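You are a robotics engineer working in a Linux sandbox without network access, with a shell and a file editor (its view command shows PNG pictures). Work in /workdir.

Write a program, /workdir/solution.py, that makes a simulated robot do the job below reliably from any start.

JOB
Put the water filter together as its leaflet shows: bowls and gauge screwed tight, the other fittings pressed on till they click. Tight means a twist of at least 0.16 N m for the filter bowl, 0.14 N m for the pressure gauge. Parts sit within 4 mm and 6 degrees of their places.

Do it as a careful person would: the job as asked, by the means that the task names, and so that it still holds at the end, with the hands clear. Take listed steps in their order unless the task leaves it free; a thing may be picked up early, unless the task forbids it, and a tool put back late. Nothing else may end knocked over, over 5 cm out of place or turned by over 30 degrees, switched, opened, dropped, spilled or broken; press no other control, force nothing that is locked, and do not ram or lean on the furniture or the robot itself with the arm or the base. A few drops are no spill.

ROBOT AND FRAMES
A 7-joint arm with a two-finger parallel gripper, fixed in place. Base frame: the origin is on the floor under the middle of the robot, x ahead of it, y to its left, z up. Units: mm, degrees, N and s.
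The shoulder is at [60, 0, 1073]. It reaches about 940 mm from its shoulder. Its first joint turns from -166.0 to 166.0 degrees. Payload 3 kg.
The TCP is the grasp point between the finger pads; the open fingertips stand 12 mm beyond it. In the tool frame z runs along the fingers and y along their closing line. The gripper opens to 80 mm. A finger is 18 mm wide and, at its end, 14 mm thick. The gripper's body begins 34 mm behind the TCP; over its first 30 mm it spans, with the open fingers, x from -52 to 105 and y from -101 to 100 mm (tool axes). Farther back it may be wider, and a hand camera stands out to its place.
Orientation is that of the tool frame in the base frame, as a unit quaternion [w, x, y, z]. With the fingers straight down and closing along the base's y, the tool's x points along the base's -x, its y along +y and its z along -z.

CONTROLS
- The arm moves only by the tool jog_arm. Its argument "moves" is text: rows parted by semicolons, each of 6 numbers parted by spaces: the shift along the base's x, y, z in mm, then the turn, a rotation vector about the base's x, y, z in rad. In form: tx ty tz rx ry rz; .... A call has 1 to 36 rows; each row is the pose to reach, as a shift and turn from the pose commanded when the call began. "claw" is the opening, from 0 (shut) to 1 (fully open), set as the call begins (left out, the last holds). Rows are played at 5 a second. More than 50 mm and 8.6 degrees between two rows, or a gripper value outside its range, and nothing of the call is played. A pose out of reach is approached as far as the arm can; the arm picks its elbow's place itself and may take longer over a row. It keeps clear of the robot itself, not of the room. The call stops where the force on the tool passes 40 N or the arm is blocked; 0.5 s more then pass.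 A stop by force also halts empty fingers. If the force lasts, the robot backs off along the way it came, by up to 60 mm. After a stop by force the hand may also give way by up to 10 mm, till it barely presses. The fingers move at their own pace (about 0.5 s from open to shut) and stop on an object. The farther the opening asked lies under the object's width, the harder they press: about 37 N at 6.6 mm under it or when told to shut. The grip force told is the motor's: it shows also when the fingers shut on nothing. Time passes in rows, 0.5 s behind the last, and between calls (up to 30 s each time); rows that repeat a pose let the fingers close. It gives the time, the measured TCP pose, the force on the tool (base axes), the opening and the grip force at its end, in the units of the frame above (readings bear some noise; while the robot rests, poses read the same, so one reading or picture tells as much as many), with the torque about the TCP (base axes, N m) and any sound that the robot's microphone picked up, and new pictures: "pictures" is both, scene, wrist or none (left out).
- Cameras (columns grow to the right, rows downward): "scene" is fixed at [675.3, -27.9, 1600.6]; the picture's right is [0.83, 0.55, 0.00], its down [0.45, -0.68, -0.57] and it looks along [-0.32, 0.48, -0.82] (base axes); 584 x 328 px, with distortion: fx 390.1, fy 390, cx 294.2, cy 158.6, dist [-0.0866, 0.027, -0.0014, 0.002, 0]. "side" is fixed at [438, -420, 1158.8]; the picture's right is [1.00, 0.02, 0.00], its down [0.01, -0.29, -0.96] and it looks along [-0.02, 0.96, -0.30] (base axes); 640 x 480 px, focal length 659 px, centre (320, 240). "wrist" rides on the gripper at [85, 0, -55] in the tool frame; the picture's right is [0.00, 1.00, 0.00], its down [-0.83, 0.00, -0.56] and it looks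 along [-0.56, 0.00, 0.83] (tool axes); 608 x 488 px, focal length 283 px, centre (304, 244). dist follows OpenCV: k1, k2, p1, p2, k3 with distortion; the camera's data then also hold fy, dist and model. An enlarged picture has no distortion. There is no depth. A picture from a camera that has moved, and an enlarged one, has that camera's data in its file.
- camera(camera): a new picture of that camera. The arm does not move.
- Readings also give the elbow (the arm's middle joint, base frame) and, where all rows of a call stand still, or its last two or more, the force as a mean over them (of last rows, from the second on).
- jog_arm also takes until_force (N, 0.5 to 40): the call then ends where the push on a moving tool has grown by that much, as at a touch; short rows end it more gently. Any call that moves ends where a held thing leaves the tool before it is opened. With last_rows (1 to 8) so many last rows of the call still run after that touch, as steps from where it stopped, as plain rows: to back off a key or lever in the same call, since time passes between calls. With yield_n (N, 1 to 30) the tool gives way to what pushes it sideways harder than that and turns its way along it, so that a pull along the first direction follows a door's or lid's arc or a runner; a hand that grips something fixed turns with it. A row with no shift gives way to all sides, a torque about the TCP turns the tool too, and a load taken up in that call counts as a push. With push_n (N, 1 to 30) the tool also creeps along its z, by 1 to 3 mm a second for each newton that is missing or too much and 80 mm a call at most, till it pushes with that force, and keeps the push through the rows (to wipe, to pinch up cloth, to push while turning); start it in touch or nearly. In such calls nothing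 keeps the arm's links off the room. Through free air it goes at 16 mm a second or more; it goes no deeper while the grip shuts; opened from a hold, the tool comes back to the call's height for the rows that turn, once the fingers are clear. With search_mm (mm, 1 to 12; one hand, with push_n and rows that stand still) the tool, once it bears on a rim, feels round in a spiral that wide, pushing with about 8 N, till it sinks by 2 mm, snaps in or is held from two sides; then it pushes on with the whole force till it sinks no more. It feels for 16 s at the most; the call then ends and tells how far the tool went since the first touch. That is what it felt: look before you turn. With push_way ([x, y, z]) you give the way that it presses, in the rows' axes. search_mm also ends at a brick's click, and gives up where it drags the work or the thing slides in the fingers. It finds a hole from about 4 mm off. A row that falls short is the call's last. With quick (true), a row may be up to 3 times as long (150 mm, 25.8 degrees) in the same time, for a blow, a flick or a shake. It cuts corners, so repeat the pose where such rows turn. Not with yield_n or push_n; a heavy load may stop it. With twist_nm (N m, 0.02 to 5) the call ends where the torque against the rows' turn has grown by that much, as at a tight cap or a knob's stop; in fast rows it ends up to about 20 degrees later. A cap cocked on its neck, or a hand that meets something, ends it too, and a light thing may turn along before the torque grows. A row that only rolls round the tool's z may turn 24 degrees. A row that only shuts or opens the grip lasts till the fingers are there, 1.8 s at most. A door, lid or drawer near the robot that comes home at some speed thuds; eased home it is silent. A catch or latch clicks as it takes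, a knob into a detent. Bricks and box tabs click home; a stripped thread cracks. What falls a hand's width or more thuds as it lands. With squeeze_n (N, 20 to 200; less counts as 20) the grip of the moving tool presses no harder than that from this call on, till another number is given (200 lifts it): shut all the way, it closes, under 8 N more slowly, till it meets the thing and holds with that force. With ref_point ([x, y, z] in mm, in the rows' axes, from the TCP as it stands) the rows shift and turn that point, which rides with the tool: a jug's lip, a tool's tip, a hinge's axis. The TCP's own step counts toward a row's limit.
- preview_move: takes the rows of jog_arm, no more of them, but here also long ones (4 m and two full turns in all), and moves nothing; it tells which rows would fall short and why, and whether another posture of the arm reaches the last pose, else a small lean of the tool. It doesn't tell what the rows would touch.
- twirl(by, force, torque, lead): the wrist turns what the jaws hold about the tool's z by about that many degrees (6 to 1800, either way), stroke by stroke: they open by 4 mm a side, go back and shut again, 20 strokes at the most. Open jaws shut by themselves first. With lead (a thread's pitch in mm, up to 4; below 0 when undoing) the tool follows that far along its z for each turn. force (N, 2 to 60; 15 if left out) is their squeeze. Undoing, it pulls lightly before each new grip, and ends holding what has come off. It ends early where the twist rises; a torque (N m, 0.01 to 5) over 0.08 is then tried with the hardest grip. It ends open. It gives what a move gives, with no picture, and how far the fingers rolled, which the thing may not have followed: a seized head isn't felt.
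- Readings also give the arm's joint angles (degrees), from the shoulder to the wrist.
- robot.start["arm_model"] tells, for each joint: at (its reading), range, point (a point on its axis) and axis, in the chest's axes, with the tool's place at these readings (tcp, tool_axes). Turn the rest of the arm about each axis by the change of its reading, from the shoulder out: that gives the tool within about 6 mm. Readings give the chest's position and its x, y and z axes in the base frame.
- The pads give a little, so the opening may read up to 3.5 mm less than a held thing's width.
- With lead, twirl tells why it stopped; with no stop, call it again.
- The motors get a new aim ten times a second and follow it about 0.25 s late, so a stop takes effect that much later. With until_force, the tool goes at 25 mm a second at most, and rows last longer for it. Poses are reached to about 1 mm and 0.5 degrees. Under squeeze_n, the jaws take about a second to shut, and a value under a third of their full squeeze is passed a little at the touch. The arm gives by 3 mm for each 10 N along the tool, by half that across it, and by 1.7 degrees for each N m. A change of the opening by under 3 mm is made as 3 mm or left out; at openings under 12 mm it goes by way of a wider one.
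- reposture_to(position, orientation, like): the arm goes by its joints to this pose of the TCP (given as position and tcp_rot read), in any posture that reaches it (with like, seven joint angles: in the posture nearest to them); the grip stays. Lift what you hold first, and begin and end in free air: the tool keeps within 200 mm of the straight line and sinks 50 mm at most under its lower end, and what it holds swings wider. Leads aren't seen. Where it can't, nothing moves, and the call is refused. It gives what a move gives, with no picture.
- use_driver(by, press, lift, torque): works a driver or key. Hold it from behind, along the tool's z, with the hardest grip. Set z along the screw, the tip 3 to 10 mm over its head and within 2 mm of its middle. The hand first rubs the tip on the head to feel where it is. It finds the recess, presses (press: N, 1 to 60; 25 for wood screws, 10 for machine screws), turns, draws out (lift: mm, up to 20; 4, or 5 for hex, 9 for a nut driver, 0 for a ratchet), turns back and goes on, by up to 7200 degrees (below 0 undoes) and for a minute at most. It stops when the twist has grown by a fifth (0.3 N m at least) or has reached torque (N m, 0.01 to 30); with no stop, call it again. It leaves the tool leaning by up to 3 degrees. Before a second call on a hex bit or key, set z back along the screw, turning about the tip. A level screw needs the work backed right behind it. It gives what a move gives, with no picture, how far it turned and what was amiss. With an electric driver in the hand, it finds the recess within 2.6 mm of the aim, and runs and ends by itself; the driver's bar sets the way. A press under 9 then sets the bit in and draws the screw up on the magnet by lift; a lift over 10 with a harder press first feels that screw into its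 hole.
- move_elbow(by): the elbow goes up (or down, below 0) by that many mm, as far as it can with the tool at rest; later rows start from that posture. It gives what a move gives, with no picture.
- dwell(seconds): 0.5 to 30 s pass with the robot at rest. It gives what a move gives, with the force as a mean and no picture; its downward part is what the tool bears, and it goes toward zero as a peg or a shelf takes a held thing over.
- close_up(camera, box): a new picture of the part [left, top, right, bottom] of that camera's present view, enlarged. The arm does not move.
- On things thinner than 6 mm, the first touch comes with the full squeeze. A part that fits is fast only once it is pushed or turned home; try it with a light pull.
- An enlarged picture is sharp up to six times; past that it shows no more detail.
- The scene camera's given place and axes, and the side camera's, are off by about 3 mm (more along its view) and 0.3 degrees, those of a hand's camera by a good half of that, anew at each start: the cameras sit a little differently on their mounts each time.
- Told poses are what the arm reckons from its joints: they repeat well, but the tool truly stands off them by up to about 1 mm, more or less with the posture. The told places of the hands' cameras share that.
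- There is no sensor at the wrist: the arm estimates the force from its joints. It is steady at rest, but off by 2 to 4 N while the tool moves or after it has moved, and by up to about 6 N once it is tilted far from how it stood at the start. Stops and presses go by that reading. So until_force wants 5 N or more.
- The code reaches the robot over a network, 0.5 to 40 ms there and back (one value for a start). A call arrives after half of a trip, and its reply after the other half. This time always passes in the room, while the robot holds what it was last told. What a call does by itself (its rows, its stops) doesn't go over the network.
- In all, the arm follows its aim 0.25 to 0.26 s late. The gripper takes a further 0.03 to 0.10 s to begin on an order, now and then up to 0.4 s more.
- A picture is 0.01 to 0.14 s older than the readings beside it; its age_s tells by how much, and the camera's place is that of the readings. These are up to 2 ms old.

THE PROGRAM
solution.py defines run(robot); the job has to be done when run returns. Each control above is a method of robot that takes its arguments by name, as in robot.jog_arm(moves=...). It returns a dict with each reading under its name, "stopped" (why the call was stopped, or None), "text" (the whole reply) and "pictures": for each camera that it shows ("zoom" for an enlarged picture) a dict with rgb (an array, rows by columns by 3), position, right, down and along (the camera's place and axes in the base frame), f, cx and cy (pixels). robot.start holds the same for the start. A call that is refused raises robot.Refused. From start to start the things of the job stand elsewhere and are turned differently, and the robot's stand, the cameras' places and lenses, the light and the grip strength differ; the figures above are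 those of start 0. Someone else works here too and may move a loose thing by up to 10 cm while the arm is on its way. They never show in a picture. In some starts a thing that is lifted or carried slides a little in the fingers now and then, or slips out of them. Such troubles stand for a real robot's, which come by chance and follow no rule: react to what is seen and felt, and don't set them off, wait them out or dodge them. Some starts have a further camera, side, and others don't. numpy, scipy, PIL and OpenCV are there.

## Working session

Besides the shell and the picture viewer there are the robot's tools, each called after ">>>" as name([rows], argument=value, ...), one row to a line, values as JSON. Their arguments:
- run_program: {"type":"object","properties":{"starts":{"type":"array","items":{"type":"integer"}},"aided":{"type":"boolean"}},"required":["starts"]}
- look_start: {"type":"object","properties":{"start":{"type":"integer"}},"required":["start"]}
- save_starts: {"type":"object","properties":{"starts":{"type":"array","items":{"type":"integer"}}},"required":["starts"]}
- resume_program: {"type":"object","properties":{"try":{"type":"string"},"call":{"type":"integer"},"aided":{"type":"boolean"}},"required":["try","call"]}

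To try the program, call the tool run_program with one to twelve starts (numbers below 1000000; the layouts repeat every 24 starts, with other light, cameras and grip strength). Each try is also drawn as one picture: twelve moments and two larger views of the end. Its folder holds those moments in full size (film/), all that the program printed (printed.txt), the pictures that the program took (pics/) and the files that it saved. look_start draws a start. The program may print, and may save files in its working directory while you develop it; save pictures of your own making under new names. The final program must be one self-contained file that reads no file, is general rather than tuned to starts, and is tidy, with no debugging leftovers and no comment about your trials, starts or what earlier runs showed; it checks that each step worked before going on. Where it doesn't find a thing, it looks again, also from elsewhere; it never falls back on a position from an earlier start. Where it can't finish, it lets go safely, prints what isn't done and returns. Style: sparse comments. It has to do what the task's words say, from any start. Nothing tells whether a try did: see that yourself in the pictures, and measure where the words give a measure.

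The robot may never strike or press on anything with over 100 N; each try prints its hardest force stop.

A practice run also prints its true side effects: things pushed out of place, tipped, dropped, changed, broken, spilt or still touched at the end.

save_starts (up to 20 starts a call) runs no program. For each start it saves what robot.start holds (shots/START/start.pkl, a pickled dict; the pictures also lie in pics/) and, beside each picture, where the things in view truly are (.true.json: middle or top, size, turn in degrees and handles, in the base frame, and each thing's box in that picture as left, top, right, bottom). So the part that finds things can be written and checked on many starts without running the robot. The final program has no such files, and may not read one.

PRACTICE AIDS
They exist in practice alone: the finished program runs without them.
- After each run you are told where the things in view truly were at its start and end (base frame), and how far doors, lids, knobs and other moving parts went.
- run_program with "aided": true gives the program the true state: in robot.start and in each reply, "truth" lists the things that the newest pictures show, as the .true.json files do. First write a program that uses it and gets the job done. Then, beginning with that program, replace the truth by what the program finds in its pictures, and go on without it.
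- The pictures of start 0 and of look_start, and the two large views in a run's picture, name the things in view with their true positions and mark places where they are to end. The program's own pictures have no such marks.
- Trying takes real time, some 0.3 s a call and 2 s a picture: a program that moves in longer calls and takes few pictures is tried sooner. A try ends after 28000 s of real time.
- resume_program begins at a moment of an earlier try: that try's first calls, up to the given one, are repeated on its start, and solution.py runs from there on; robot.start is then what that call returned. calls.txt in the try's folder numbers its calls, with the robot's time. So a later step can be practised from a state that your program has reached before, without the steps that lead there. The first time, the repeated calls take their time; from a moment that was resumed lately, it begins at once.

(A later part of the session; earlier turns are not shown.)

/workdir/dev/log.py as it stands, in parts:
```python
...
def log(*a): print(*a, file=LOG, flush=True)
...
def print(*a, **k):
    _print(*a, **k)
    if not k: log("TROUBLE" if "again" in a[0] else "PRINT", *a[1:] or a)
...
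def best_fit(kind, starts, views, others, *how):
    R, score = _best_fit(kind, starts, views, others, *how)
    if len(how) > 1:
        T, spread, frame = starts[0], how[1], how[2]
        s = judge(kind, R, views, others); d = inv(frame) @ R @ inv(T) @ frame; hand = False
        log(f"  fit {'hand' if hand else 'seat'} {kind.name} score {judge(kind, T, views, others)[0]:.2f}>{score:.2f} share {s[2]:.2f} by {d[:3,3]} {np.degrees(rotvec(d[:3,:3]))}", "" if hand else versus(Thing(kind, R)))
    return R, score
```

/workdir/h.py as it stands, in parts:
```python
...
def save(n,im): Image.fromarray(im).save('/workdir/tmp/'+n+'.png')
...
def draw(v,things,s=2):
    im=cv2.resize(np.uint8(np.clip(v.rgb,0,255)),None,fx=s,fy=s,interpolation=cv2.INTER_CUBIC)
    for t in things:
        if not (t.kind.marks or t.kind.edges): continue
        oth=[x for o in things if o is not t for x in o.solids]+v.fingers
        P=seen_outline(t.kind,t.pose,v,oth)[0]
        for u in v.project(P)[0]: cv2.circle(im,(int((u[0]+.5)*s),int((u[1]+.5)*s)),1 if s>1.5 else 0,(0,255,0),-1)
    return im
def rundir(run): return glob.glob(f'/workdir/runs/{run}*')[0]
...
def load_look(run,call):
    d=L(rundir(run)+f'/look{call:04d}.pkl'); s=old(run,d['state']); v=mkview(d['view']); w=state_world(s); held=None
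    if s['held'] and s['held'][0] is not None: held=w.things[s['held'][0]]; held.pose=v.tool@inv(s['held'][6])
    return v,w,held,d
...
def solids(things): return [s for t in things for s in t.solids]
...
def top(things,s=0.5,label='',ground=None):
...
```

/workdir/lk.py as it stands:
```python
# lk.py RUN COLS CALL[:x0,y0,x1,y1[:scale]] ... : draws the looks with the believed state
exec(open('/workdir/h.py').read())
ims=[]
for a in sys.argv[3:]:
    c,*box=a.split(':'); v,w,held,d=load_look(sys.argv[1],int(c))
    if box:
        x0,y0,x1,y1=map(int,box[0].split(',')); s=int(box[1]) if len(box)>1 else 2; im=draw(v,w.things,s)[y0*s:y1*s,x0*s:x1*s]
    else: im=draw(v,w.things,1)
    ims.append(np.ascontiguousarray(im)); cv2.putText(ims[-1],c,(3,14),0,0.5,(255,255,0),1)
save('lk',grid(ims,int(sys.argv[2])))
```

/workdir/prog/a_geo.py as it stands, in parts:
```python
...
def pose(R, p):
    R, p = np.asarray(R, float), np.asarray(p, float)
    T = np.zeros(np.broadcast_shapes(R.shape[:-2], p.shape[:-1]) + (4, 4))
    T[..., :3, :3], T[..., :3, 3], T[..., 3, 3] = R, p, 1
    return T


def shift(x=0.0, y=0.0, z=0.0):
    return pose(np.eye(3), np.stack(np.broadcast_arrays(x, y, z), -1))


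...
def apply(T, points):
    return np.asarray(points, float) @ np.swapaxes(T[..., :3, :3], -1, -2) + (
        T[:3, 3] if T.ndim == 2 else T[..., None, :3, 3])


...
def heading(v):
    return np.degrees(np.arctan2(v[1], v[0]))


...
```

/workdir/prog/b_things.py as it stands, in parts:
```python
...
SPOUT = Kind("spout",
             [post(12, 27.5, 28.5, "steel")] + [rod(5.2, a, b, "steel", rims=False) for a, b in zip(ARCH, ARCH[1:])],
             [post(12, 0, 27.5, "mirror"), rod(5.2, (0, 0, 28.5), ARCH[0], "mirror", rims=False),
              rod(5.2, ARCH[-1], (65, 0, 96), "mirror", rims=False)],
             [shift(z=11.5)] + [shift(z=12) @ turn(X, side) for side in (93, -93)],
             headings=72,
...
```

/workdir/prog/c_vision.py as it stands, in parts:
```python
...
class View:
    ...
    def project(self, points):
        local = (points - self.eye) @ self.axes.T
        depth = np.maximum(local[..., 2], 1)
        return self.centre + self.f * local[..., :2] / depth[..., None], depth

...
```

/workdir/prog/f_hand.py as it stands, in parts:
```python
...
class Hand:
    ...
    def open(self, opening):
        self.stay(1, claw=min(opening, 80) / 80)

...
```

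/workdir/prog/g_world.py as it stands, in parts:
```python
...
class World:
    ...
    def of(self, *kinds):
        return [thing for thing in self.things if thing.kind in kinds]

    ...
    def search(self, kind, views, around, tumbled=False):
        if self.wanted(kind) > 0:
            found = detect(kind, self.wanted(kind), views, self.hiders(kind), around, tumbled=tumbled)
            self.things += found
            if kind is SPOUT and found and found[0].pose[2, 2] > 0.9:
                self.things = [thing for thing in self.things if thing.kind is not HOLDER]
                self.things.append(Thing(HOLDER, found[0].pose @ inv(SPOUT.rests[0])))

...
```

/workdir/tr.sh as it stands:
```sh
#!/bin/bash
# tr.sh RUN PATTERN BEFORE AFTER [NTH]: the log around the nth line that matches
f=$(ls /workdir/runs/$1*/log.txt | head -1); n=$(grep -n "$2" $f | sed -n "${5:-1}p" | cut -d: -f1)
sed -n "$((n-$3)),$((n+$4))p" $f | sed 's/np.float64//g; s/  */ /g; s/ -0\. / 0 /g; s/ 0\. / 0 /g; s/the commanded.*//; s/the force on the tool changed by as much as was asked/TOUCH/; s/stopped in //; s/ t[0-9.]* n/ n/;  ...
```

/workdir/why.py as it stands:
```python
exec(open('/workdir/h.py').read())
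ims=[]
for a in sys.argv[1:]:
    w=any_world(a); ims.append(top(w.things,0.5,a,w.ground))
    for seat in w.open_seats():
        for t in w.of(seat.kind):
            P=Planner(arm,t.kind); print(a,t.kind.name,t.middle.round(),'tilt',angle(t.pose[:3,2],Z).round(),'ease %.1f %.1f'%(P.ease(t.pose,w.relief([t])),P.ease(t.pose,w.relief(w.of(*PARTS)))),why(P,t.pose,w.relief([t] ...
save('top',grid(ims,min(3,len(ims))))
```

View /workdir/tmp/lk.png

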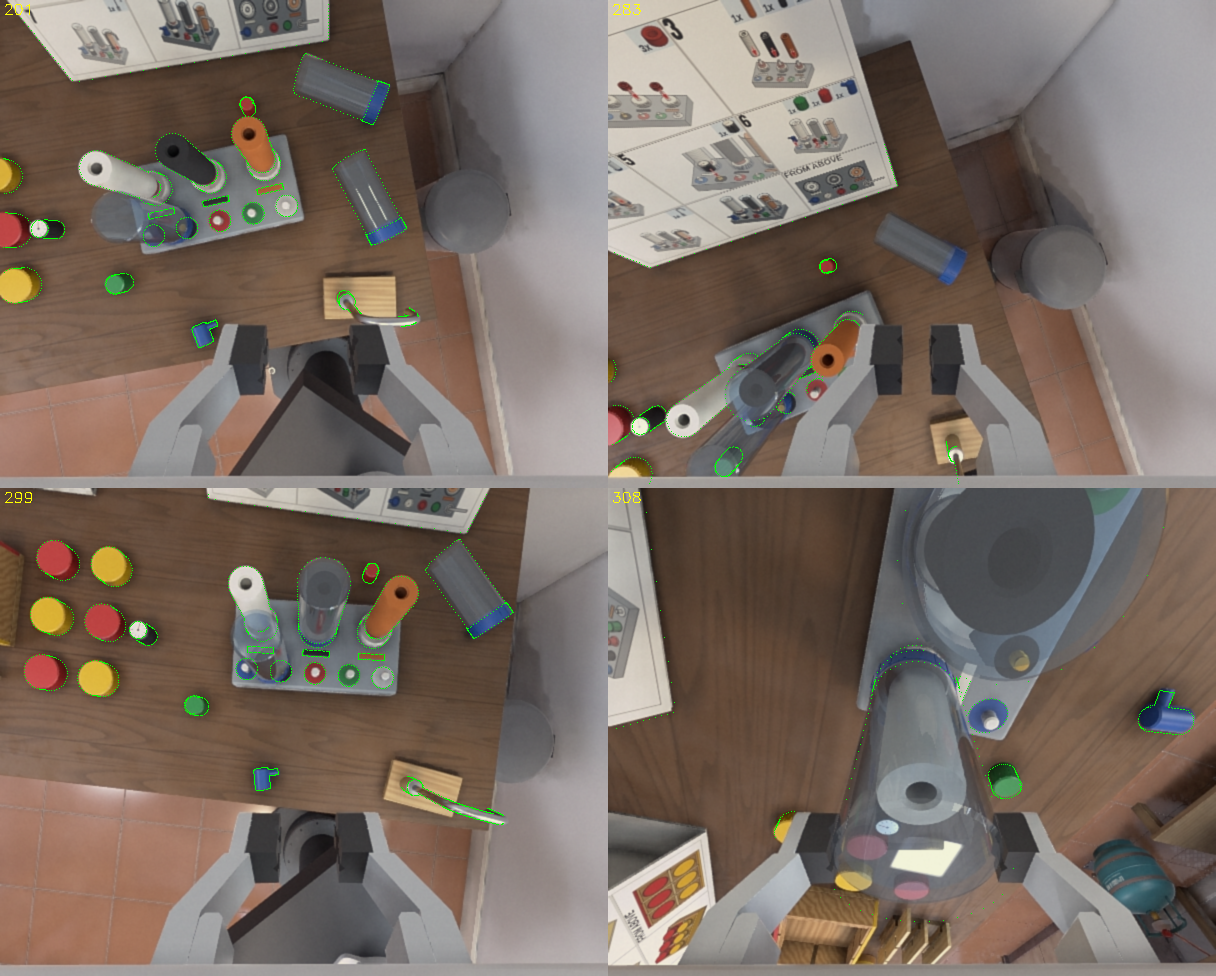

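```bash
cd /workdir && n=$(grep -n "take inlet elbow" runs/030_start80/log.txt | head -1 | cut -d: -f1); sed -n "$n,\$p" runs/030_start80/log.txt | grep -v "^    #.*{} p\|pictures\|^\[\|claw" | sed 's/np.float64//g; s/  */ /g; s/ -0\. / 0 /g; s/ 0\. / 0 /g; s/the commanded.*//; s/the force on the tool changed by as much as was asked/TOUCH/; s/stopped in //; s/ t[0-9.]* n/ n/; s/until_force/uf/; s/follow filter base/base/' | tr -d "'," | cut -c1-130 | head -75
```

```text
take inlet elbow at [349.5 519.8 740. ] -> table cost 14.0 lean 77 grip 4
 #497 n13 {uf: 10} p[354.5 518.9 805.7] F[-0.3 0.5 -0.3] Tz0.14 w47.5 q3 -18.5 
 follow inlet elbow True score 0.93 share 0.62 moved [1.1 0.5 0 ] 2.4 err [ 1.1 -0.1 0 ] tilt 90.0/91 yaw -106.9/71.0
 #499 n15 {uf: 8} p[355.5 519.0 744.7] F[-1.4 0.0 0.2] Tz0.12 w47.5 q3 -15.4 
deliver inlet elbow table
 #502 n15 {uf: 6} p[220.0 513.7 744.2] F[-1.8 0.7 0.8] Tz0.17 w37.1 q3 -6.5 row 15: TOUCH; 
survey
 base True score 0.79 share 0.40 moved [ 3. -1.5 0 ] 0.0 err [3. 0.1 0 ] tilt 0.0/0 yaw -46.5/-47.0
 refind inlet elbow True doubts 1 moved [-1. -2. 0.] 1.8 err [ 0.3 -1.4 0 ] tilt 90.0/91 yaw -61.8/118.0
 missing [] leaflets 2
take inlet elbow at [215.3 509.6 740. ] -> table cost 10.1 lean 3045 grip 5
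 follow inlet elbow True score 0.94 share 0.69 moved [-1.6 0.4 0 ] 0.6 err [-1.3 -1.1 0 ] tilt 90.0/91 yaw -62.4/118.0
 #517 n17 {uf: 8} p[221.6 513.8 748.2] F[-1.0 1.1 -1.3] Tz0.27 w48.2 q3 -12.5 
deliver inlet elbow table
 #520 n16 {uf: 6} p[209.9 513.7 757.4] F[-2.2 -1.2 -0.3] Tz0.34 w36.7 q3 -39.6 row 16: TOUCH; 
survey
 base True score 0.79 share 0.40 moved [1.1 0.1 0 ] 0.2 err [ 2.6 -0.3 0 ] tilt 0.0/0 yaw -46.4/-47.0
 refind inlet elbow True doubts 1 moved [-11.5 2.7 0 ] 5.6 err [-1. -1.1 0 ] tilt 0.0/0 yaw -95.6/83.0
 missing [] leaflets 2
take inlet elbow at [204. 514.9 746. ] -> seat cost 3.2 lean 3030 grip 1
 follow inlet elbow True score 0.82 share 0.68 moved [-1.1 1.4 0 ] 2.5 err [-2.3 0.3 0 ] tilt 0.0/0 yaw -98.1/83.0
 #534 n17 {uf: 8} p[203.9 516.1 753.4] F[-0.5 1.5 -1.3] Tz0.3 w47.9 q3 -34.7 
deliver inlet elbow seat
TROUBLE PROVOKED drop of inlet elbow at row 8/25 z 68
survey
 base True score 0.77 share 0.47 moved [0.9 0.4 0 ] 0.2 err [ 2.3 -0.1 0 ] tilt 0.0/0 yaw -46.4/-47.0
 missing [] leaflets 2
take inlet elbow at [334.2 483.9 740. ] -> table cost 13.8 lean 55 grip 8
 follow inlet elbow True score 0.92 share 0.59 moved [0.4 3.1 0 ] 1.8 err [ 0.3 1.6 0 ] tilt 90.0/91 yaw 32.6/-147.0
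 #554 n15 {uf: 8} p[329.1 483.6 743.9] F[-1.5 0.8 0.1] Tz0.29 w42.1 q3 -8.9 
deliver inlet elbow table
 #557 n15 {uf: 6} p[215.6 506.1 743.5] F[-2.0 0.2 0.6] Tz0.11 w32.0 q3 4.2 row 15: TOUCH; 
survey
 base True score 0.77 share 0.41 moved [1.7 0.4 0 ] 0.0 err [3.2 0 0. ] tilt 0.0/0 yaw -46.5/-47.0
 refind inlet elbow True doubts 1 moved [-0.2 -3.3 0 ] 0.2 err [-0. -1.1 0 ] tilt 90.0/91 yaw 90.2/-90.0
 missing [] leaflets 2
take inlet elbow at [216. 508.9 740. ] -> table cost 10.3 lean 3045 grip 2
 follow inlet elbow True score 0.91 share 0.71 moved [-1.7 1. 0 ] 1.1 err [-1.9 0.2 0 ] tilt 90.0/91 yaw 91.3/-90.0
 #571 n17 {uf: 8} p[223.4 511.0 748.2] F[-1.1 1.8 -1.6] Tz0.03 w47.9 q3 -2.0 
deliver inlet elbow table
TROUBLE PROVOKED drop of inlet elbow at row 8/25 z 71
survey
 base True score 0.77 share 0.45 moved [1.3 1.1 0 ] 0.1 err [2.7 0.5 0 ] tilt 0.0/0 yaw -46.5/-47.0
 missing [] leaflets 2
take inlet elbow at [170.5 409.3 740. ] -> table cost 10.3 lean 3045 grip 5
 follow inlet elbow True score 0.92 share 0.74 moved [-1.7 2.6 0 ] 0.4 err [-2.2 -0.1 0 ] tilt 90.0/91 yaw -109.6/71.0
 #591 n15 {uf: 8} p[177.3 408.6 748.2] F[0.8 1.3 -3.0] Tz0.15 w47.9 q3 -14.1 
deliver inlet elbow table
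 #594 n16 {uf: 6} p[209.7 513.4 757.5] F[-1.8 0.3 0.5] Tz0.16 w36.7 q3 -36.9 row 16: TOUCH; 
survey
 base True score 0.80 share 0.39 moved [1.6 0.6 0 ] 0.2 err [3.2 0.1 0 ] tilt 0.0/0 yaw -46.5/-47.0
 refind inlet elbow True doubts 1 moved [-10.2 -1.9 0 ] 7.1 err [-0.9 -1.7 0 ] tilt 0.0/0 yaw -97.1/82.0
 missing [] leaflets 2
take inlet elbow at [205.1 510.3 746. ] -> seat cost 3.2 lean 2930 grip 1
 follow inlet elbow True score 0.82 share 0.68 moved [-1. 1.2 0 ] 2.1 err [-2.1 -0.5 0 ] tilt 0.0/0 yaw -99.2/82.0
 #608 n17 {uf: 8} p[205.3 512.0 753.4] F[0.3 0.5 -1.3] Tz0.09 w47.9 q3 -35.0 
deliver inlet elbow seat
 base True score 0.66 share 0.30 moved [1. 1.2 0 ] 0.1 err [1.9 0.8 0 ] tilt 0.0/0 yaw -46.6/-47.0
 #612 n10 {uf: 8} p[384.5 478.8 809.8] F[-0.4 -0.3 -0.8] Tz0.29 w36.7 q3 -52.4 
 base True score 0.50 share 0.17 moved [-0.1 0.3 0 ] 0.2 err [1.8 1.1 0 ] tilt 0.0/0 yaw -46.8/-47.0
 in hand: err [-1.4 -1.2 11.2] tilt 0.2/2 yaw 133.6/-47.0
 #614 n10 {uf: 6} p[384.5 479.9 809.6] F[-1.3 -0.4 0.9] Tz0.2 w36.7 q3 -52.3 row 3: TOUCH; 
 #615 n8 {push_n: 10 search_mm: 5} p[382.1 478.1 798.4] F[-1.5 -0.1 1.4] Tz0.14 w36.7 q3 -51.2 row 8: it sank and bears again or i
 #616 n6 {uf: 6} p[381.7 478.3 798.3] F[-0.9 0.0 0.4] Tz0.2 w36.7 q3 -50.9 row 3: TOUCH; 
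 #617 n8 {push_n: 10 search_mm: 5} p[380.2 476.5 797.8] F[-1.4 0.8 1.6] Tz-0.05 w36.7 q3 -50.8 row 8: it sank and bears again or i
 #618 n6 {uf: 6} p[380.4 476.8 797.8] F[-1.1 0.2 1.2] Tz-0.03 w36.7 q3 -50.2 row 4: TOUCH; 
 #619 n8 {push_n: 10 search_mm: 5} p[381.6 477.7 798.1] F[-0.4 0.2 -1.2] Tz-0.03 w36.7 q3 -49.9 row 8: it sank and bears again or 
TROUBLE the inlet elbow doesnt go on
survey
 base True score 0.60 share 0.36 moved [-0.4 -2.4 0 ] 0.3 err [ 1.4 -1.4 0 ] tilt 0.0/0 yaw -46.5/-47.0
 missing [] leaflets 2
deliver inlet elbow seat
 base True score 0.63 share 0.30 moved [0.5 1.8 0 ] 0.0 err [2.1 0.7 0 ] tilt 0.0/0 yaw -46.5/-47.0
 #632 n10 {uf: 8} p[384.3 478.2 811.1] F[-0.9 -0.1 4.6] Tz0.0 w36.7 q3 -19.7 
 base True score 0.42 share 0.18 moved [-0.3 0 0 ] 0.3 err [1.8 0.7 0 ] tilt 0.0/0 yaw -46.8/-47.0
```

```bash
cd /workdir && n=$(grep -n "#632 " runs/030_start80/log.txt | head -1 | cut -d: -f1); sed -n "$n,\$p" runs/030_start80/log.txt | grep -v "^    #.*{} p\|pictures\|claw\|follow filter base" | sed 's/np.float64//g; s/  */ /g; s/ -0\. / 0 /g; s/ 0\. / 0 /g; s/the commanded.*//; s/the force on the tool changed by as much as was asked/TOUCH/; s/stopped in //; s/ t[0-9.]* n/ n/; s/until_force/uf/' | tr -d "'," | cut -c1-130 | grep -v "^\[" | head -48; grep -n "^\[" runs/030_start80/log.txt | tail -1; python3 lk.py 030_start80 3 611:150,150,458,488:1 613:150,150,458,488:1 633:150,150,458,488:1
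```

```text
 #632 n10 {uf: 8} p[384.3 478.2 811.1] F[-0.9 -0.1 4.6] Tz0.0 w36.7 q3 -19.7 
 in hand: err [-2.8 -1.7 12.5] tilt 0.3/2 yaw 133.6/-46.0
 #634 n11 {uf: 6} p[384.2 478.8 811.0] F[-0.4 -0.2 -1.5] Tz-0.03 w36.7 q3 -19.4 row 4: TOUCH; 
 #635 n8 {push_n: 10 search_mm: 5} p[380.6 476.6 799.6] F[-0.8 1.9 -0.7] Tz0.1 w36.7 q3 -24.1 row 8: it sank and bears again or is
 #636 n7 {uf: 6} p[380.7 476.9 799.6] F[-0.5 1.2 -0.3] Tz0.17 w36.7 q3 -22.6 row 3: TOUCH; 
 #637 n8 {push_n: 10 search_mm: 5} p[377.9 475.3 799.3] F[-2.0 -1.0 2.7] Tz-0.02 w36.7 q3 -26.3 row 8: it sank and bears again or 
 #638 n7 {uf: 6} p[378.1 475.2 799.4] F[-0.4 0.1 1.5] Tz0.0 w36.7 q3 -25.1 row 4: TOUCH; 
 #639 n8 {push_n: 10 search_mm: 5} p[380.4 475.9 798.9] F[-1.8 -0.4 0.4] Tz-0.06 w36.7 q3 -24.1 row 8: it sank and bears again or 
TROUBLE the inlet elbow doesnt go on
survey
 missing [] leaflets 2
deliver inlet elbow table
 #651 n19 {uf: 6} p[234.0 513.0 767.9] F[-0.1 1.6 -0.8] Tz0.19 w36.4 q3 -2.9 row 15: TOUCH; 
TROUBLE the inlet elbow met something
survey
 missing [] leaflets 2
deliver inlet elbow table
 #663 n18 {uf: 6} p[232.4 513.6 768.2] F[-0.7 1.7 -1.1] Tz0.08 w36.4 q3 -1.7 row 14: TOUCH; 
TROUBLE the inlet elbow met something
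survey
TROUBLE row 4: the held thing left the tool; 
survey
 follow jar lid False score 0.14 share 3.47 moved [0. 0 0.] 0.0 
 missing [] leaflets 2
take inlet elbow at [194.1 562.2 740. ] -> table cost 14.3 lean 3045 grip 5
 follow inlet elbow True score 0.93 share 0.69 moved [-1.3 1.3 0 ] 1.5 err [-1.2 -0.9 0 ] tilt 90.0/91 yaw -69.9/111.0
 #681 n17 {uf: 8} p[200.6 565.5 748.5] F[-0.8 -0.3 -1.7] Tz0.07 w47.9 q3 -0.5 
deliver inlet elbow table
 #684 n16 {uf: 6} p[194.2 514.0 756.8] F[-0.9 -0.6 -0.1] Tz0.19 w37.1 q3 -35.6 row 16: TOUCH; 
survey
 refind inlet elbow True doubts 1 moved [-12.8 0.9 0 ] 11.5 err [-0.9 -1.8 0 ] tilt 0.0/0 yaw -101.5/78.0
 missing [] leaflets 2
take inlet elbow at [187.1 513.2 746. ] -> seat cost 7.2 lean 2930 grip 1
 follow inlet elbow True score 0.73 share 0.68 moved [-0.7 1.2 0 ] 1.6 err [-1.9 -0.6 0 ] tilt 0.0/0 yaw -103.2/78.0
 #698 n16 {uf: 8} p[187.4 513.6 753.5] F[-0.6 1.1 -0.9] Tz0.16 w47.9 q3 -23.7 
deliver inlet elbow seat
 #702 n10 {uf: 8} p[383.9 478.7 810.1] F[0.0 0.8 0.1] Tz0.02 w37.4 q3 -40.3 
 in hand: err [0.9 1.6 0.2] tilt 0.4/0 yaw 133.5/-46.0
 #704 n10 {uf: 6} p[383.8 479.2 787.3] F[-1.4 0.4 0.5] Tz0.05 w37.4 q3 -39.8 row 10: TOUCH; 
 #705 n8 {push_n: 10} p[383.9 479.3 787.1] F[-2.3 0.1 9.5] Tz0.03 w37.4 q3 -39.8 
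 #706 n8 {push_n: 17} p[383.9 479.3 787.0] F[-3.1 -0.4 16.5] Tz0.03 w37.4 q3 -39.9 
 #707 n8 {push_n: 24} p[383.7 478.9 785.9] F[-3.1 0.2 24.2] Tz0.04 w37.4 q3 -39.9 heard: snap
 #708 n5 {push_n: 2} p[383.7 478.9 785.9] F[-1.2 0.6 2.4] Tz0.08 w37.4 q3 -39.9 
 fit seat inlet elbow score 0.80>0.87 share 0.31 by [0.9 0.6 0.5] [-0.2 0.4 -1.2] err [0.1 0.8 0.5] tilt 0.4/0 yaw 132.2/-46.0
take spout at [489.3 167.2 814.4] -> seat cost 0.0 lean 00 grip 0
 follow spout True score 0.61 share 0.77 moved [-1.9 0.8 0 ] 4.2 err [ 0.5 0 -0.5] tilt 0.0/1 yaw -44.3/-45.0
 #715 n15 {uf: 8} p[470.7 187.2 868.8] F[-1.8 -0.4 -0.4] Tz0.02 w20.5 q3 -76.4 
deliver spout seat
1241:[136] call 822 cpu 323
```

```bash
cd /workdir && n=$(grep -n "deliver spout seat" runs/030_start80/log.txt | head -1 | cut -d: -f1); sed -n "$n,\$p" runs/030_start80/log.txt | grep -v "^    #\|follow filter base" | cut -c1-130 | head -16; python3 why.py 030_start80:136; python3 lk.py 030_start80 2 $(ls runs/030_start80/look*.pkl | sed 's/.*look//; s/.pkl//' | tail -2); python3 -c "
import cv2,numpy as np
a=cv2.imread('tmp/lk.png');b=cv2.imread('tmp/top.png');b=cv2.copyMakeBorder(b,0,a.shape[0]-b.shape[0],0,0,0)
cv2.imwrite('tmp/lk.png',np.hstack([a[:,:608],b]))"
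```

```text
deliver spout seat
TROUBLE PROVOKED drop of spout at row 3/8 z 173
[106] call 720 cpu 251
[107] call 723 cpu 251
survey
  missing [] leaflets 2
[108] call 732 cpu 276
TROUBLE no way to fit the spout
[109] call 732 cpu 278
[110] call 734 cpu 278
survey
  missing [] leaflets 2
[111] call 742 cpu 281
TROUBLE no way to fit the spout
[112] call 742 cpu 283
[113] call 744 cpu 283
030_start80:136 spout [569. 177. 738.] tilt 93.0 ease 0.5 0.5 ik 70/96 lean 3-87 tipT 8 bodyT 8 ownT 8 ownB 8 links 8 tips 8 body 8  | seat 0.0 ik 136/200 lean 0-90 tipT 136 bodyT 136 ownT 82 ownB 52 links 52 tips 52 body 40  base r 605 a 1
```

View /workdir/tmp/lk.png

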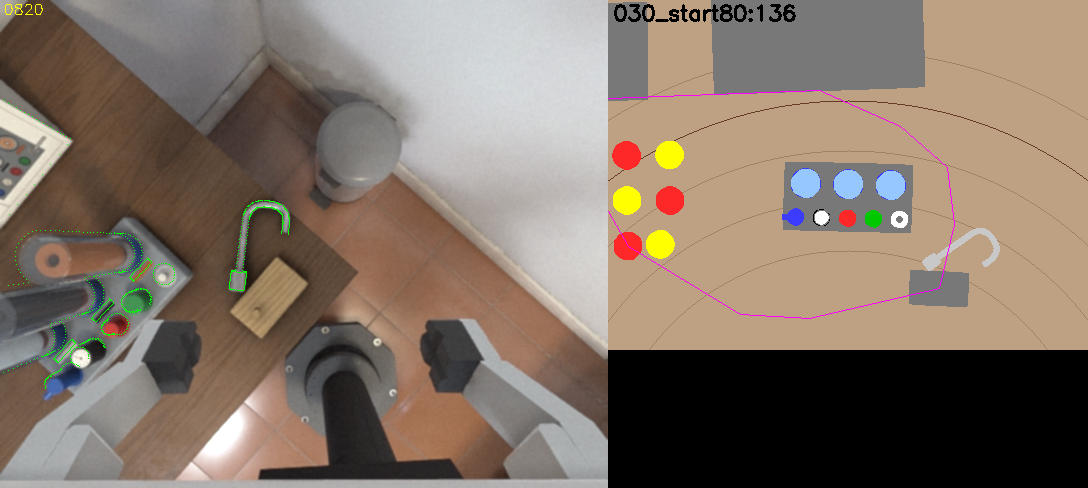

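```bash
cd /workdir && for r in runs/02[2-8]* runs/030*; do [ -f $r/log.txt ] && grep -A25 "^take spout" $r/log.txt | grep "follow spout\|in hand\|seat spout\|^take spout" | sed 's/.*lean/lean/; s/.*follow spout True score//; s/moved.*err//; s/.*fit seat spout/ | seat/; s/share [0-9.]*//; s/by.*err//; s/\[[^]]*\]//g; s/tilt [^ ]*//; s/in hand: err/|/' | tr -d '\n' | sed 's/  */ /g' | sed "s/^/$(basename $r | cut -c5-) /; s/$/\n/"; done | cut -c1-170
```

```text
start49 lean 0,0 grip 1 0.83 yaw -101.6/-102.0 | yaw -101.3/-102.0 | seat score 0.55 yaw -102.2/-102.0
start51 lean 0,0 grip 1 0.80 yaw -58.9/-59.0 in hand: SLID turned err yaw -50.0/-50.0 | seat score 0.56 yaw -51.6/-53.0
start52 lean 0,0 grip 1 0.86 yaw -47.9/-47.0 | yaw -47.3/-49.0 | seat score 0.52 yaw -49.3/-50.0
start58 lean 0,0 grip 0 0.59 yaw -45.3/-45.0 in hand: SLID turned err yaw 41.3/42.0
start60 lean 0,0 grip 1 0.76 yaw -33.9/-34.0 in hand: SLID turned err yaw -49.5/-50.0 | seat score 0.57 yaw -51.1/-51.0
start51 lean 0,0 grip 1 0.79 yaw -58.7/-59.0 | yaw -49.7/-51.0 | seat score 0.43>0.42 yaw -47.2/-51.0
start50 lean 7,7 grip 1 0.78 yaw -136.1/-135.0 | yaw -130.8/-132.0 | seat score 0.29>0.58 yaw -133.7/-133.0
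start67 lean 0,0 grip 1 0.76 yaw -36.7/-36.0 | yaw -47.8/-49.0 | seat score 0.54>0.44 yaw -46.7/-49.0
start68 lean 0,0 grip 1 0.80 yaw -59.2/-59.0 | yaw -75.3/-76.0 | seat score 0.50>0.48 yaw -75.1/-75.0
start70 lean 0,0 grip 0 0.53 yaw -34.8/-35.0 | yaw -39.6/-40.0 | seat score 0.49>0.54 yaw -41.7/-41.0
start72 lean 7,7 grip 0
start73 lean 7,7 grip 1 0.77 yaw -101.8/-102.0 | yaw -94.8/-95.0 | seat score 0.46>0.46 yaw -96.6/-94.0
start77 lean 0,0 grip 1 0.76 yaw -43.0/-43.0 | yaw -43.1/-43.0 | seat score 0.19>0.53 yaw -39.4/-39.0
start78 lean 0,0 grip 0 0.60 yaw -45.9/-46.0 | yaw -44.8/-45.0
start80 lean 0,0 grip 0 0.61 yaw -44.3/-45.0
```

```bash
cd /workdir && W=150 ./tr.sh 030_start77 "^take spout" 0 26 | grep -v "pic}"; W=150 ./tr.sh 030_start77 "passed its limit" 9 3
```

```text
take spout at [460.3 197.2 814.4] -> seat cost 0.1 lean 00 grip 1
 #491 n1 {claw: 0.26} p[350.4 511.1 845.2] F[0.0 0.7 -0.8] Tz0.2 w20.1 q3 -2.1 
 #492 n17 {} p[442.7 215.3 929.9] F[-0.9 0.4 -0.7] Tz0.13 w20.1 q3 15.3 
 follow spout True score 0.76 share 0.44 moved [-5.1 4.4 0 ] 0.7 err [-3.1 3.4 -0.5] tilt 0.0/1 yaw -43.0/-43.0
 #494 n15 {uf: 8} p[436.9 218.9 869.9] F[-0.4 -0.2 1.1] Tz0.11 w20.1 q3 15.5 
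 #495 n4 {claw: 0 squeeze_n: 200} p[436.9 218.9 869.9] F[-0.8 -0.2 1.0] Tz0.1 w9.2 q3 15.5 
[60] call 495 cpu 141
deliver spout seat
 #496 n8 {} p[513.0 362.3 925.0] F[-0.3 -0.1 -0.8] Tz0.13 w9.2 q3 18.2 
 base None score 0.42 share 0.13 moved [0. 0 0.] 0.0 err [1.5 0.2 0 ] tilt 0.0/0 yaw -42.9/-43.0
 in hand: err [-3.4 3.1 -0.2] tilt 0.5/1 yaw -43.1/-43.0
 #498 n13 {uf: 6} p[512.7 363.3 902.4] F[0.3 -0.2 1.7] Tz0.06 w9.2 q3 17.8 row 11: TOUCH; 
 #499 n8 {push_n: 10 search_mm: 5} p[508.1 361.0 901.1] F[1.9 -1.9 6.5] Tz0.05 w9.2 q3 18.3 
 #500 n6 {uf: 6} p[507.4 360.5 900.6] F[1.0 -0.8 -1.6] Tz0.09 w9.2 q3 18.9 row 4: TOUCH; 
 #501 n8 {push_n: 10 search_mm: 5} p[503.8 359.8 888.9] F[1.3 4.8 8.1] Tz0.14 w9.2 q3 18.7 
 #502 n8 {push_n: 10} p[503.5 359.9 888.7] F[1.3 3.2 8.5] Tz0.12 w9.2 q3 18.6 
 #503 n8 {push_n: 17} p[504.4 361.7 886.8] F[2.9 6.8 16.2] Tz0.2 w9.2 q3 18.6 heard: snap
 #504 n5 {push_n: 2} p[504.1 361.3 886.9] F[6.3 9.2 1.9] Tz0.2 w9.2 q3 18.7 
 #505 n1 {claw: 0.26} p[504.7 362.6 887.0] F[1.4 -0.6 -0.5] Tz0.17 w20.4 q3 18.7 
 #506 n3 {} p[501.8 357.7 944.3] F[0.7 -0.3 -2.4] Tz0.14 w20.4 q3 20.6 
[61] call 506 cpu 141
 base True score 0.70 share 0.27 moved [-3.2 -1.8 0 ] 1.2 err [-0.7 1.4 0 ] tilt 0.0/0 yaw -44.1/-44.0
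 fit seat spout score 0.19>0.53 share 0.52 by [-0.7 -0.4 -0.8] [0. 0.4 4.7] err [-0.7 0.8 -2. ] tilt 0.4/0 yaw -39.4/-39.0
 #508 n1 {claw: 0.38} p[501.8 357.7 944.2] F[0.5 -0.1 -2.0] Tz0.14 w30.3 q3 20.5 
 #325 n7 {} p[393.8 472.9 787.8] F[-0.2 -0.4 1.1] Tz0.04 w39.8 q3 9.1 
 #326 n4 {claw: 0 squeeze_n: 200} p[393.9 472.9 788.0] F[-1.0 -0.8 1.4] Tz0.05 w29.2 q3 9.3 
 #327 n7 {twist_nm: 0.45} p[393.0 473.9 787.8] F[-1.0 -0.6 2.6] Tz0.18 w29.2 q3 -22.6 
 #328 n1 {claw: (0.5)} p[392.7 474.5 787.3] F[-1.4 0.0 -0.9] Tz0.15 w40.5 q3 -22.6 
 #329 n8 {} p[394.0 472.8 787.4] F[0.0 -1.0 0.1] Tz0.09 w40.5 q3 9.6 
 #330 n4 {claw: 0 squeeze_n: 200} p[393.9 472.9 787.5] F[0.1 -0.5 0.6] Tz0.09 w29.6 q3 9.6 
 #331 n7 {twist_nm: 0.45} p[392.9 474.0 787.2] F[-1.0 0.5 -0.9] Tz0.2 w29.6 q3 -23.3 
 #332 n1 {claw: (0.5)} p[393.0 474.0 787.2] F[-0.1 0.8 -1.1] Tz0.22 w39.8 q3 -23.3 
 #333 n8 {} p[393.3 473.5 787.7] F[0.2 -0.6 0.8] Tz0.13 w39.8 q3 8.7 
 #334 n4 {claw: 0 squeeze_n: 200} p[393.6 472.3 787.9] F[-0.6 -3.9 1.2] Tz0.16 w29.2 q3 9.2 row 1: the force on the tool passed its limit at 40 N (the
TROUBLE row 1: the force on the tool passed its limit at 40 N (the readings are from after the stop); 
[40] call 334 cpu 115
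 #335 n3 {} p[393.8 472.8 787.6] F[-0.6 -0.7 1.0] Tz0.24 w29.6 q3 9.2 
```

```bash
cd /workdir && cat > hs.py <<'E'
import re,sys,glob,collections,numpy as np
S=collections.defaultdict(list)
for run in sys.argv[1:]:
  for f in glob.glob(f'runs/{run}*/log.txt'):
    L=[l for l in open(f) if not l.startswith('    #') and l[0]!='[']
    for i,l in enumerate(L):
        m=re.match(r'  follow (.*) True score ([\d.]+) share ([\d.]+) moved \[(.*?)\] ([\d.]+) err \[(.*?)\] tilt ([\d.]+)',l)
        if m and L[i-1].startswith('take'):
            e=np.array(m[6].split(),float); mv=np.array(m[4].split(),float)
            S[m[1]+(' lying' if 45<float(m[7])<135 else '')].append((np.hypot(*e[:2]),np.hypot(*(e-mv)[:2]),f[5:16]))
        m=re.match(r'  follow filter base (\w+) score ([\d.]+) share ([\d.]+) moved \[(.*?)\] ([\d.]+) err \[(.*?)\]',l)
        if m and i+1<len(L) and L[i+1].startswith('  in hand'):
            e=np.array(m[6].split(),float); S['base '+m[1]].append((np.hypot(*e[:2]),0,f[5:16]))
for k,v in sorted(S.items()):
    a=np.array([x[:2] for x in v]); print(f'{k:26s} n {len(v):3d} after med {np.median(a[:,0]):.1f} p90 {np.percentile(a[:,0],90):.1f} max {a[:,0].max():.1f} | before med {np.median(a[:,1]):.1f} p90 {np.percentile(a[:,1],90):.1f}', max(v)[2])
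E
python3 hs.py 022 028 030
```

```text
base None                  n   9 after med 1.3 p90 2.1 max 2.1 | before med 0.0 p90 0.0 030_start81
base True                  n  72 after med 1.2 p90 1.9 max 2.4 | before med 0.0 p90 0.0 030_start78
carbon cartridge           n  24 after med 1.0 p90 1.9 max 3.8 | before med 1.3 p90 3.0 022_start49
carbon cartridge lying     n   1 after med 2.3 p90 2.3 max 2.3 | before med 3.2 p90 3.2 030_start81
ceramic cartridge          n  21 after med 1.1 p90 1.7 max 4.1 | before med 1.6 p90 3.6 022_start49
ceramic cartridge lying    n   2 after med 1.2 p90 1.2 max 1.2 | before med 1.0 p90 1.0 030_start73
drain cap                  n  19 after med 1.0 p90 1.9 max 1.9 | before med 1.9 p90 4.1 028_start50
filter base                n   8 after med 0.8 p90 1.3 max 1.5 | before med 0.6 p90 1.5 028_start63
filter bowl                n  18 after med 1.1 p90 1.9 max 4.0 | before med 1.1 p90 2.4 022_start49
filter bowl lying          n 102 after med 1.3 p90 2.4 max 4.9 | before med 2.0 p90 4.9 022_start49
inlet elbow                n  19 after med 1.7 p90 6.4 max 13.9 | before med 2.0 p90 13.5 022_start52
inlet elbow lying          n  33 after med 1.2 p90 2.4 max 3.8 | before med 1.9 p90 3.6 022_start49
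pressure gauge             n  19 after med 1.0 p90 2.1 max 3.1 | before med 1.3 p90 3.2 022_start49
seal                       n  73 after med 1.0 p90 1.7 max 2.2 | before med 1.7 p90 4.0 022_start58
sediment cartridge         n  24 after med 1.0 p90 1.8 max 2.6 | before med 1.5 p90 3.4 022_start49
sediment cartridge lying   n   2 after med 12.1 p90 21.2 max 23.5 | before med 15.8 p90 27.6 030_start78
spout                      n  13 after med 1.5 p90 4.0 max 4.6 | before med 1.7 p90 2.9 030_start77
tap knob                   n  20 after med 1.2 p90 2.0 max 2.2 | before med 1.4 p90 3.1 030_start78
```

```bash
cd /workdir && cat > t16.py <<'E'
exec(open('/workdir/h.py').read())
ims=[]
for run in sorted(glob.glob('runs/02[2-8]*')+glob.glob('runs/030*')):
    run=run[5:]
    if not os.path.exists(rundir(run)+'/log.txt'): continue
    txt=open(rundir(run)+'/log.txt').read()
    m=re.search(r'take spout.*?#(\d+) [^\n]*wrist[^\n]*\n  follow spout',txt,re.S)
    if not m: continue
    c=int(re.findall(r'#(\d+) ',m[0])[-1])
    v,w,held,d=load_look(run,c); t=w.of(SPOUT)[0]
    tr=[x for x in d['truth'] if x['name']=='filter spout'][0]
    def err(T): return (T[:3,:3].T@(apply(T,(29.75,0,73))-tr['centre']))[:2], round((heading(T[:2,0])-tr['yaw']+180)%360-180,1)
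    o=w.solids([t]); T,s=best_fit(SPOUT,[t.pose],[v],o,6); T3,s3=best_fit(SPOUT,[t.pose],[v],o,3)
    T4,s4=best_fit(SPOUT,t.pose@shift(x=[-4,0,4]),[v],o,3)
    print(run,c,'before',*err(t.pose),'after',*err(T),round(s,2),'r3',*err(T3),round(s3,2),'multi',*err(T4),round(s4,2))
    if run[4:] in('start77','start78','start70'):
        t.pose=T; p=v.project(t.middle)[0].astype(int); ims.append(draw(v,[t],2)[2*100:2*420,2*230:2*380])
save('lk',np.hstack(ims))
E
OMP_NUM_THREADS=1 python3 t16.py
```

```text
022_start49 476 before [-3.   0.6] 2.0 after [-1.   0.6] 0.4 0.83 r3 [-0.8  0.5] 0.5 0.82 multi [-1.   0.5] 0.5 0.82
022_start51 425 before [-0.9 -0.7] -0.5 after [1.  0.5] 0.0 0.8 r3 [0.8 0.4] 0.3 0.79 multi [0.9 0.4] 0.2 0.79
022_start52 497 before [0.2 0.7] -0.6 after [0.  1.7] -0.9 0.85 r3 [-0.1  1.6] -0.6 0.85 multi [-0.1  1.6] -0.6 0.85
022_start58 434 before [ 2.4 -2.3] -0.5 after [1.9 0.8] 2.3 0.6 r3 [ 1.9 -0.4] -0.4 0.59 multi [ 1.9 -0.4] -0.4 0.59
022_start60 506 before [ 1.6 -0.3] 0.8 after [-1.1  0.7] 0.1 0.76 r3 [0.2 0.7] 0.3 0.73 multi [-3.2  0.8] -0.3 0.77
027_start51 462 before [-0.9 -0.7] -0.5 after [0.5 0.7] 0.3 0.79 r3 [0.5 0.6] 0.4 0.78 multi [0.5 0.6] 0.4 0.78
028_start50 504 before [ 1.9 -1.2] -0.8 after [-0.5  0.6] -1.2 0.77 r3 [-1.  -0.1] 0.2 0.82 multi [-0.7 -0.1] 0.2 0.83
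028_start67 487 before [0.2 0.1] 0.5 after [-1.1  1.5] -0.7 0.75 r3 [-0.9  1.5] -0.7 0.75 multi [-0.9  1.5] -0.7 0.75
028_start68 531 before [1.  0.5] -0.2 after [-0.2  1. ] -0.2 0.8 r3 [-0.2  0.9] -0.1 0.78 multi [-0.2  1. ] -0.1 0.79
028_start70 553 before [-2.2  0.4] -0.1 after [ 0.8 -0.2] 0.2 0.53 r3 [ 0.8 -0.2] 0.1 0.53 multi [ 0.8 -0.2] 0.1 0.53
030_start73 586 before [ 0.7 -0.1] 0.9 after [-2.1  1. ] -0.4 0.81 r3 [-0.7  1.2] -0.9 0.77 multi [-0.7  1.1] -0.9 0.78
030_start77 493 before [2.1 0.3] -0.7 after [-2.7  0.4] -0.5 0.8 r3 [-1.9  0.5] -0.6 0.81 multi [1.5 0.4] -0.2 0.83
030_start78 658 before [ 1.7 -0.3] -0.5 after [2.2 0.6] 0.1 0.6 r3 [2.2 0.6] 0.1 0.6 multi [2.2 0.6] 0.1 0.6
030_start80 714 before [ 2.2 -1. ] -3.6 after [0.3 0.3] 0.7 0.61 r3 [0.3 0.3] 0.7 0.61 multi [0.3 0.3] 0.7 0.61
```

View /workdir/tmp/lk.png

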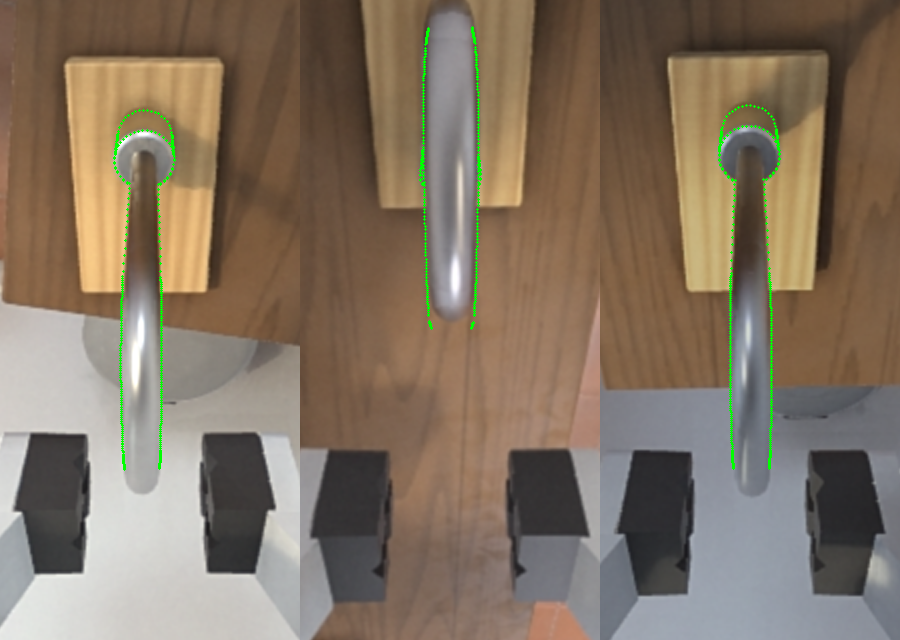

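```bash
cd /workdir && cat > hs2.py <<'E'
import re,sys,glob,collections,numpy as np
n=0
for run in sys.argv[1:]:
  for f in sorted(glob.glob(f'runs/{run}*/log.txt')):
    kind=None; out=[]; k=0; slips=0; e0=0
    for l in open(f):
        if l.startswith('deliver'): kind=l.split()[-2]
        if 'left the tool' in l and l.startswith('TROUBLE'): slips+=1
        m=re.match(r'  in hand:.* err \[(.*?)\] tilt ([\d.]+)/(\d+)',l)
        if m:
            k+=1; e=np.array(m[1].split(),float); t=abs(float(m[2])-int(m[3])); t=min(t,180-t)
            if np.hypot(*e[:2])>3 or abs(e[2])>3 or t>2.5: out.append(f'{kind}({np.hypot(*e[:2]):.0f},{e[2]:.0f},{t:.0f}°)')
    n+=k; print(f[5:16],k,'slips',slips,*out)
E
python3 hs2.py 022 028 030
```

```text
022_start49 25 slips 1 bowl(4,-0,0°) bowl(3,0,0°) bowl(2,-1,3°) bowl(3,-0,2°) elbow(3,-2,1°) elbow(3,-2,1°)
022_start51 24 slips 0 elbow(4,-1,1°) elbow(3,-0,1°) spout(3,-1,1°)
022_start52 26 slips 0 knob(1,-1,6°) knob(1,-0,5°) elbow(2,-0,4°)
022_start54 16 slips 1 bowl(2,-4,0°) bowl(3,2,1°)
022_start55 21 slips 2 elbow(0,-1,3°) elbow(1,1,6°) elbow(1,0,6°)
022_start56 23 slips 2 bowl(5,2,5°)
022_start57 9 slips 1
022_start58 22 slips 0
022_start59 12 slips 0 elbow(6,-3,0°)
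022_start60 25 slips 3 bowl(0,3,3°)
028_start50 25 slips 0 knob(4,-6,18°)
028_start63 20 slips 1 seal(4,-3,3°) seal(1,-2,9°) knob(4,-6,18°)
028_start67 25 slips 0 bowl(3,-1,2°) bowl(3,-1,2°)
028_start68 27 slips 0 elbow(4,0,1°) knob(4,-5,17°)
028_start70 31 slips 0 seal(4,-4,4°) bowl(5,1,0°) bowl(1,5,4°) bowl(1,5,4°) bowl(3,2,3°) cap(4,-0,2°)
030_start72 12 slips 1
030_start73 14 slips 0 spout(5,-0,1°)
030_start77 14 slips 0 bowl(3,-1,3°) spout(5,-0,0°)
030_start78 14 slips 0
030_start80 15 slips 1 elbow(2,11,2°) elbow(3,12,2°)
030_start81 12 slips 1 bowl(0,6,1°)
```

```bash
cd /workdir && for s in 50 68; do n=$(grep -n "in hand: err .*/1[78] " runs/028_start$s/log.txt | head -1 | cut -d: -f1); sed -n "$((n-22)),$((n+10))p" runs/028_start$s/log.txt | grep "^take\|^deliver\|knob\|in hand\|push_n\|until" | sed 's/np.float64//g; s/  */ /g; s/the commanded.*//; s/the force on the tool changed by as much as was asked/TOUCH/' | cut -c1-140; done
```

```text
sed: invalid option -- '2'
Usage: sed [OPTION]... {script-only-if-no-other-script} [input-file]...

  -n, --quiet, --silent
                 suppress automatic printing of pattern space
      --debug
                 annotate program execution
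  -e script, --expression=script
                 add the script to the commands to be executed
  -f script-file, --file=script-file
                 add the contents of script-file to the commands to be executed
  --follow-symlinks
                 follow symlinks when processing in place
  -i[SUFFIX], --in-place[=SUFFIX]
                 edit files in place (makes backup if SUFFIX supplied)
  -l N, --line-length=N
                 specify the desired line-wrap length for the 'l' command
  --posix
                 disable all GNU extensions.
  -E, -r, --regexp-extended
                 use extended regular expressions in the script
                 (for portability use POSIX -E).
  -s, --separate
                 consider files as separate rather than as a single,
                 continuous long stream.
      --sandbox
                 operate in sandbox mode (disable e/r/w commands).
  -u, --unbuffered
                 load minimal amounts of data from the input files and flush
                 the output buffers more often
  -z, --null-data
                 separate lines by NUL characters
      --help     display this help and exit
      --version  output version information and exit

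If no -e, --expression, -f, or --file option is given, then the first
non-option argument is taken as the sed script to interpret.  All
remaining arguments are names of input files; if no input files are
specified, then the standard input is read.

GNU sed home page: <https://www.gnu.org/software/sed/>.
General help using GNU software: <https://www.gnu.org/gethelp/>.
sed: invalid option -- '2'
Usage: sed [OPTION]... {script-only-if-no-other-script} [input-file]...

  -n, --quiet, --silent
                 suppress automatic printing of pattern space
      --debug
                 annotate program execution
  -e script, --expression=script
                 add the script to the commands to be executed
  -f script-file, --file=script-file
                 add the contents of script-file to the commands to be executed
  --follow-symlinks
                 follow symlinks when processing in place
  -i[SUFFIX], --in-place[=SUFFIX]
                 edit files in place (makes backup if SUFFIX supplied)
  -l N, --line-length=N
                 specify the desired line-wrap length for the 'l' command
  --posix
                 disable all GNU extensions.
  -E, -r, --regexp-extended
                 use extended regular expressions in the script
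                 (for portability use POSIX -E).
  -s, --separate
                 consider files as separate rather than as a single,
                 continuous long stream.
      --sandbox
                 operate in sandbox mode (disable e/r/w commands).
  -u, --unbuffered
                 load minimal amounts of data from the input files and flush
                 the output buffers more often
  -z, --null-data
                 separate lines by NUL characters
      --help     display this help and exit
      --version  output version information and exit

If no -e, --expression, -f, or --file option is given, then the first
non-option argument is taken as the sed script to interpret.  All
remaining arguments are names of input files; if no input files are
specified, then the standard input is read.

GNU sed home page: <https://www.gnu.org/software/sed/>.
General help using GNU software: <https://www.gnu.org/gethelp/>.
```

```bash
cd /workdir && for s in 50 68; do grep -v "^\[" runs/028_start$s/log.txt | grep -A16 "^take tap knob" | grep "^take\|^deliver\|knob\|in hand\|push_n\|until" | sed 's/np.float64//g; s/  */ /g; s/the commanded.*//; s/the force on the tool changed by as much as was asked/TOUCH/' | cut -c1-140; done
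```

```text
take tap knob at [ 443.5 -162.9 741.9] -> seat cost 2.1 lean 14,14 grip 0
 follow tap knob True score 0.84 share 0.57 moved [0.9 0.1 0. ] 0.0 err [ 0.4 1.2 -0.1] tilt 0.0/0 yaw 0.0/159.0
 #450 t1038.8 n13 {'until_force': 8} p[444.5, -163.8, 748.8] F[-1.5, -0.8, 1.2] Tz-0.04 w40.5 q3 18.0 
deliver tap knob seat
 fit hand tap knob score 0.46>0.80 share 0.33 by [-4. -0.4 6.6] [ 0.1 18.3 0. ] 
 in hand: SLID [-1.9 -0.4 6. ] turned [ 0.1 18.3 0. ] err [ 3.7 -1.7 -5.9] tilt 19.1/1 yaw -25.9/28.0
 #455 t1052.1 n16 {'until_force': 8} p[480.1, -413.4, 804.8] F[-1.6, -0.9, 0.5] Tz0.08 w29.7 q3 -3.9 
 fit hand tap knob score 0.46>0.63 share 0.34 by [-4.2 -0. 6.5] [-0.1 14.8 0.1] 
take tap knob at [367.2 470.5 741.9] -> seat cost 2.6 lean 15,14 grip 0
 follow tap knob True score 0.93 share 0.57 moved [1.6 0.7 0. ] 0.0 err [ 1.8 0.1 -0.1] tilt 0.0/0 yaw -0.0/100.0
 #492 t1118.6 n14 {'until_force': 8} p[368.3, 471.2, 749.8] F[0.6, 1.1, 1.0] Tz-0.07 w39.6 q3 -22.1 
deliver tap knob seat
 fit hand tap knob score 0.48>0.76 share 0.34 by [-3.2 -0.2 6. ] [ 0.1 17.1 -0.1] 
 in hand: SLID [-1. -0.3 5.2] turned [ 0.1 17.1 -0.1] err [ 4. 0.1 -4.6] tilt 17.0/0 yaw 0.1/100.0
 #497 t1128.3 n16 {'until_force': 8} p[413.7, 526.8, 806.3] F[0.5, 0.6, 0.2] Tz-0.05 w29.2 q3 -21.7 
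 fit hand tap knob score 0.48>0.64 share 0.33 by [-5.5 0.2 7.2] [ 0.1 11.4 -0.1] 
```

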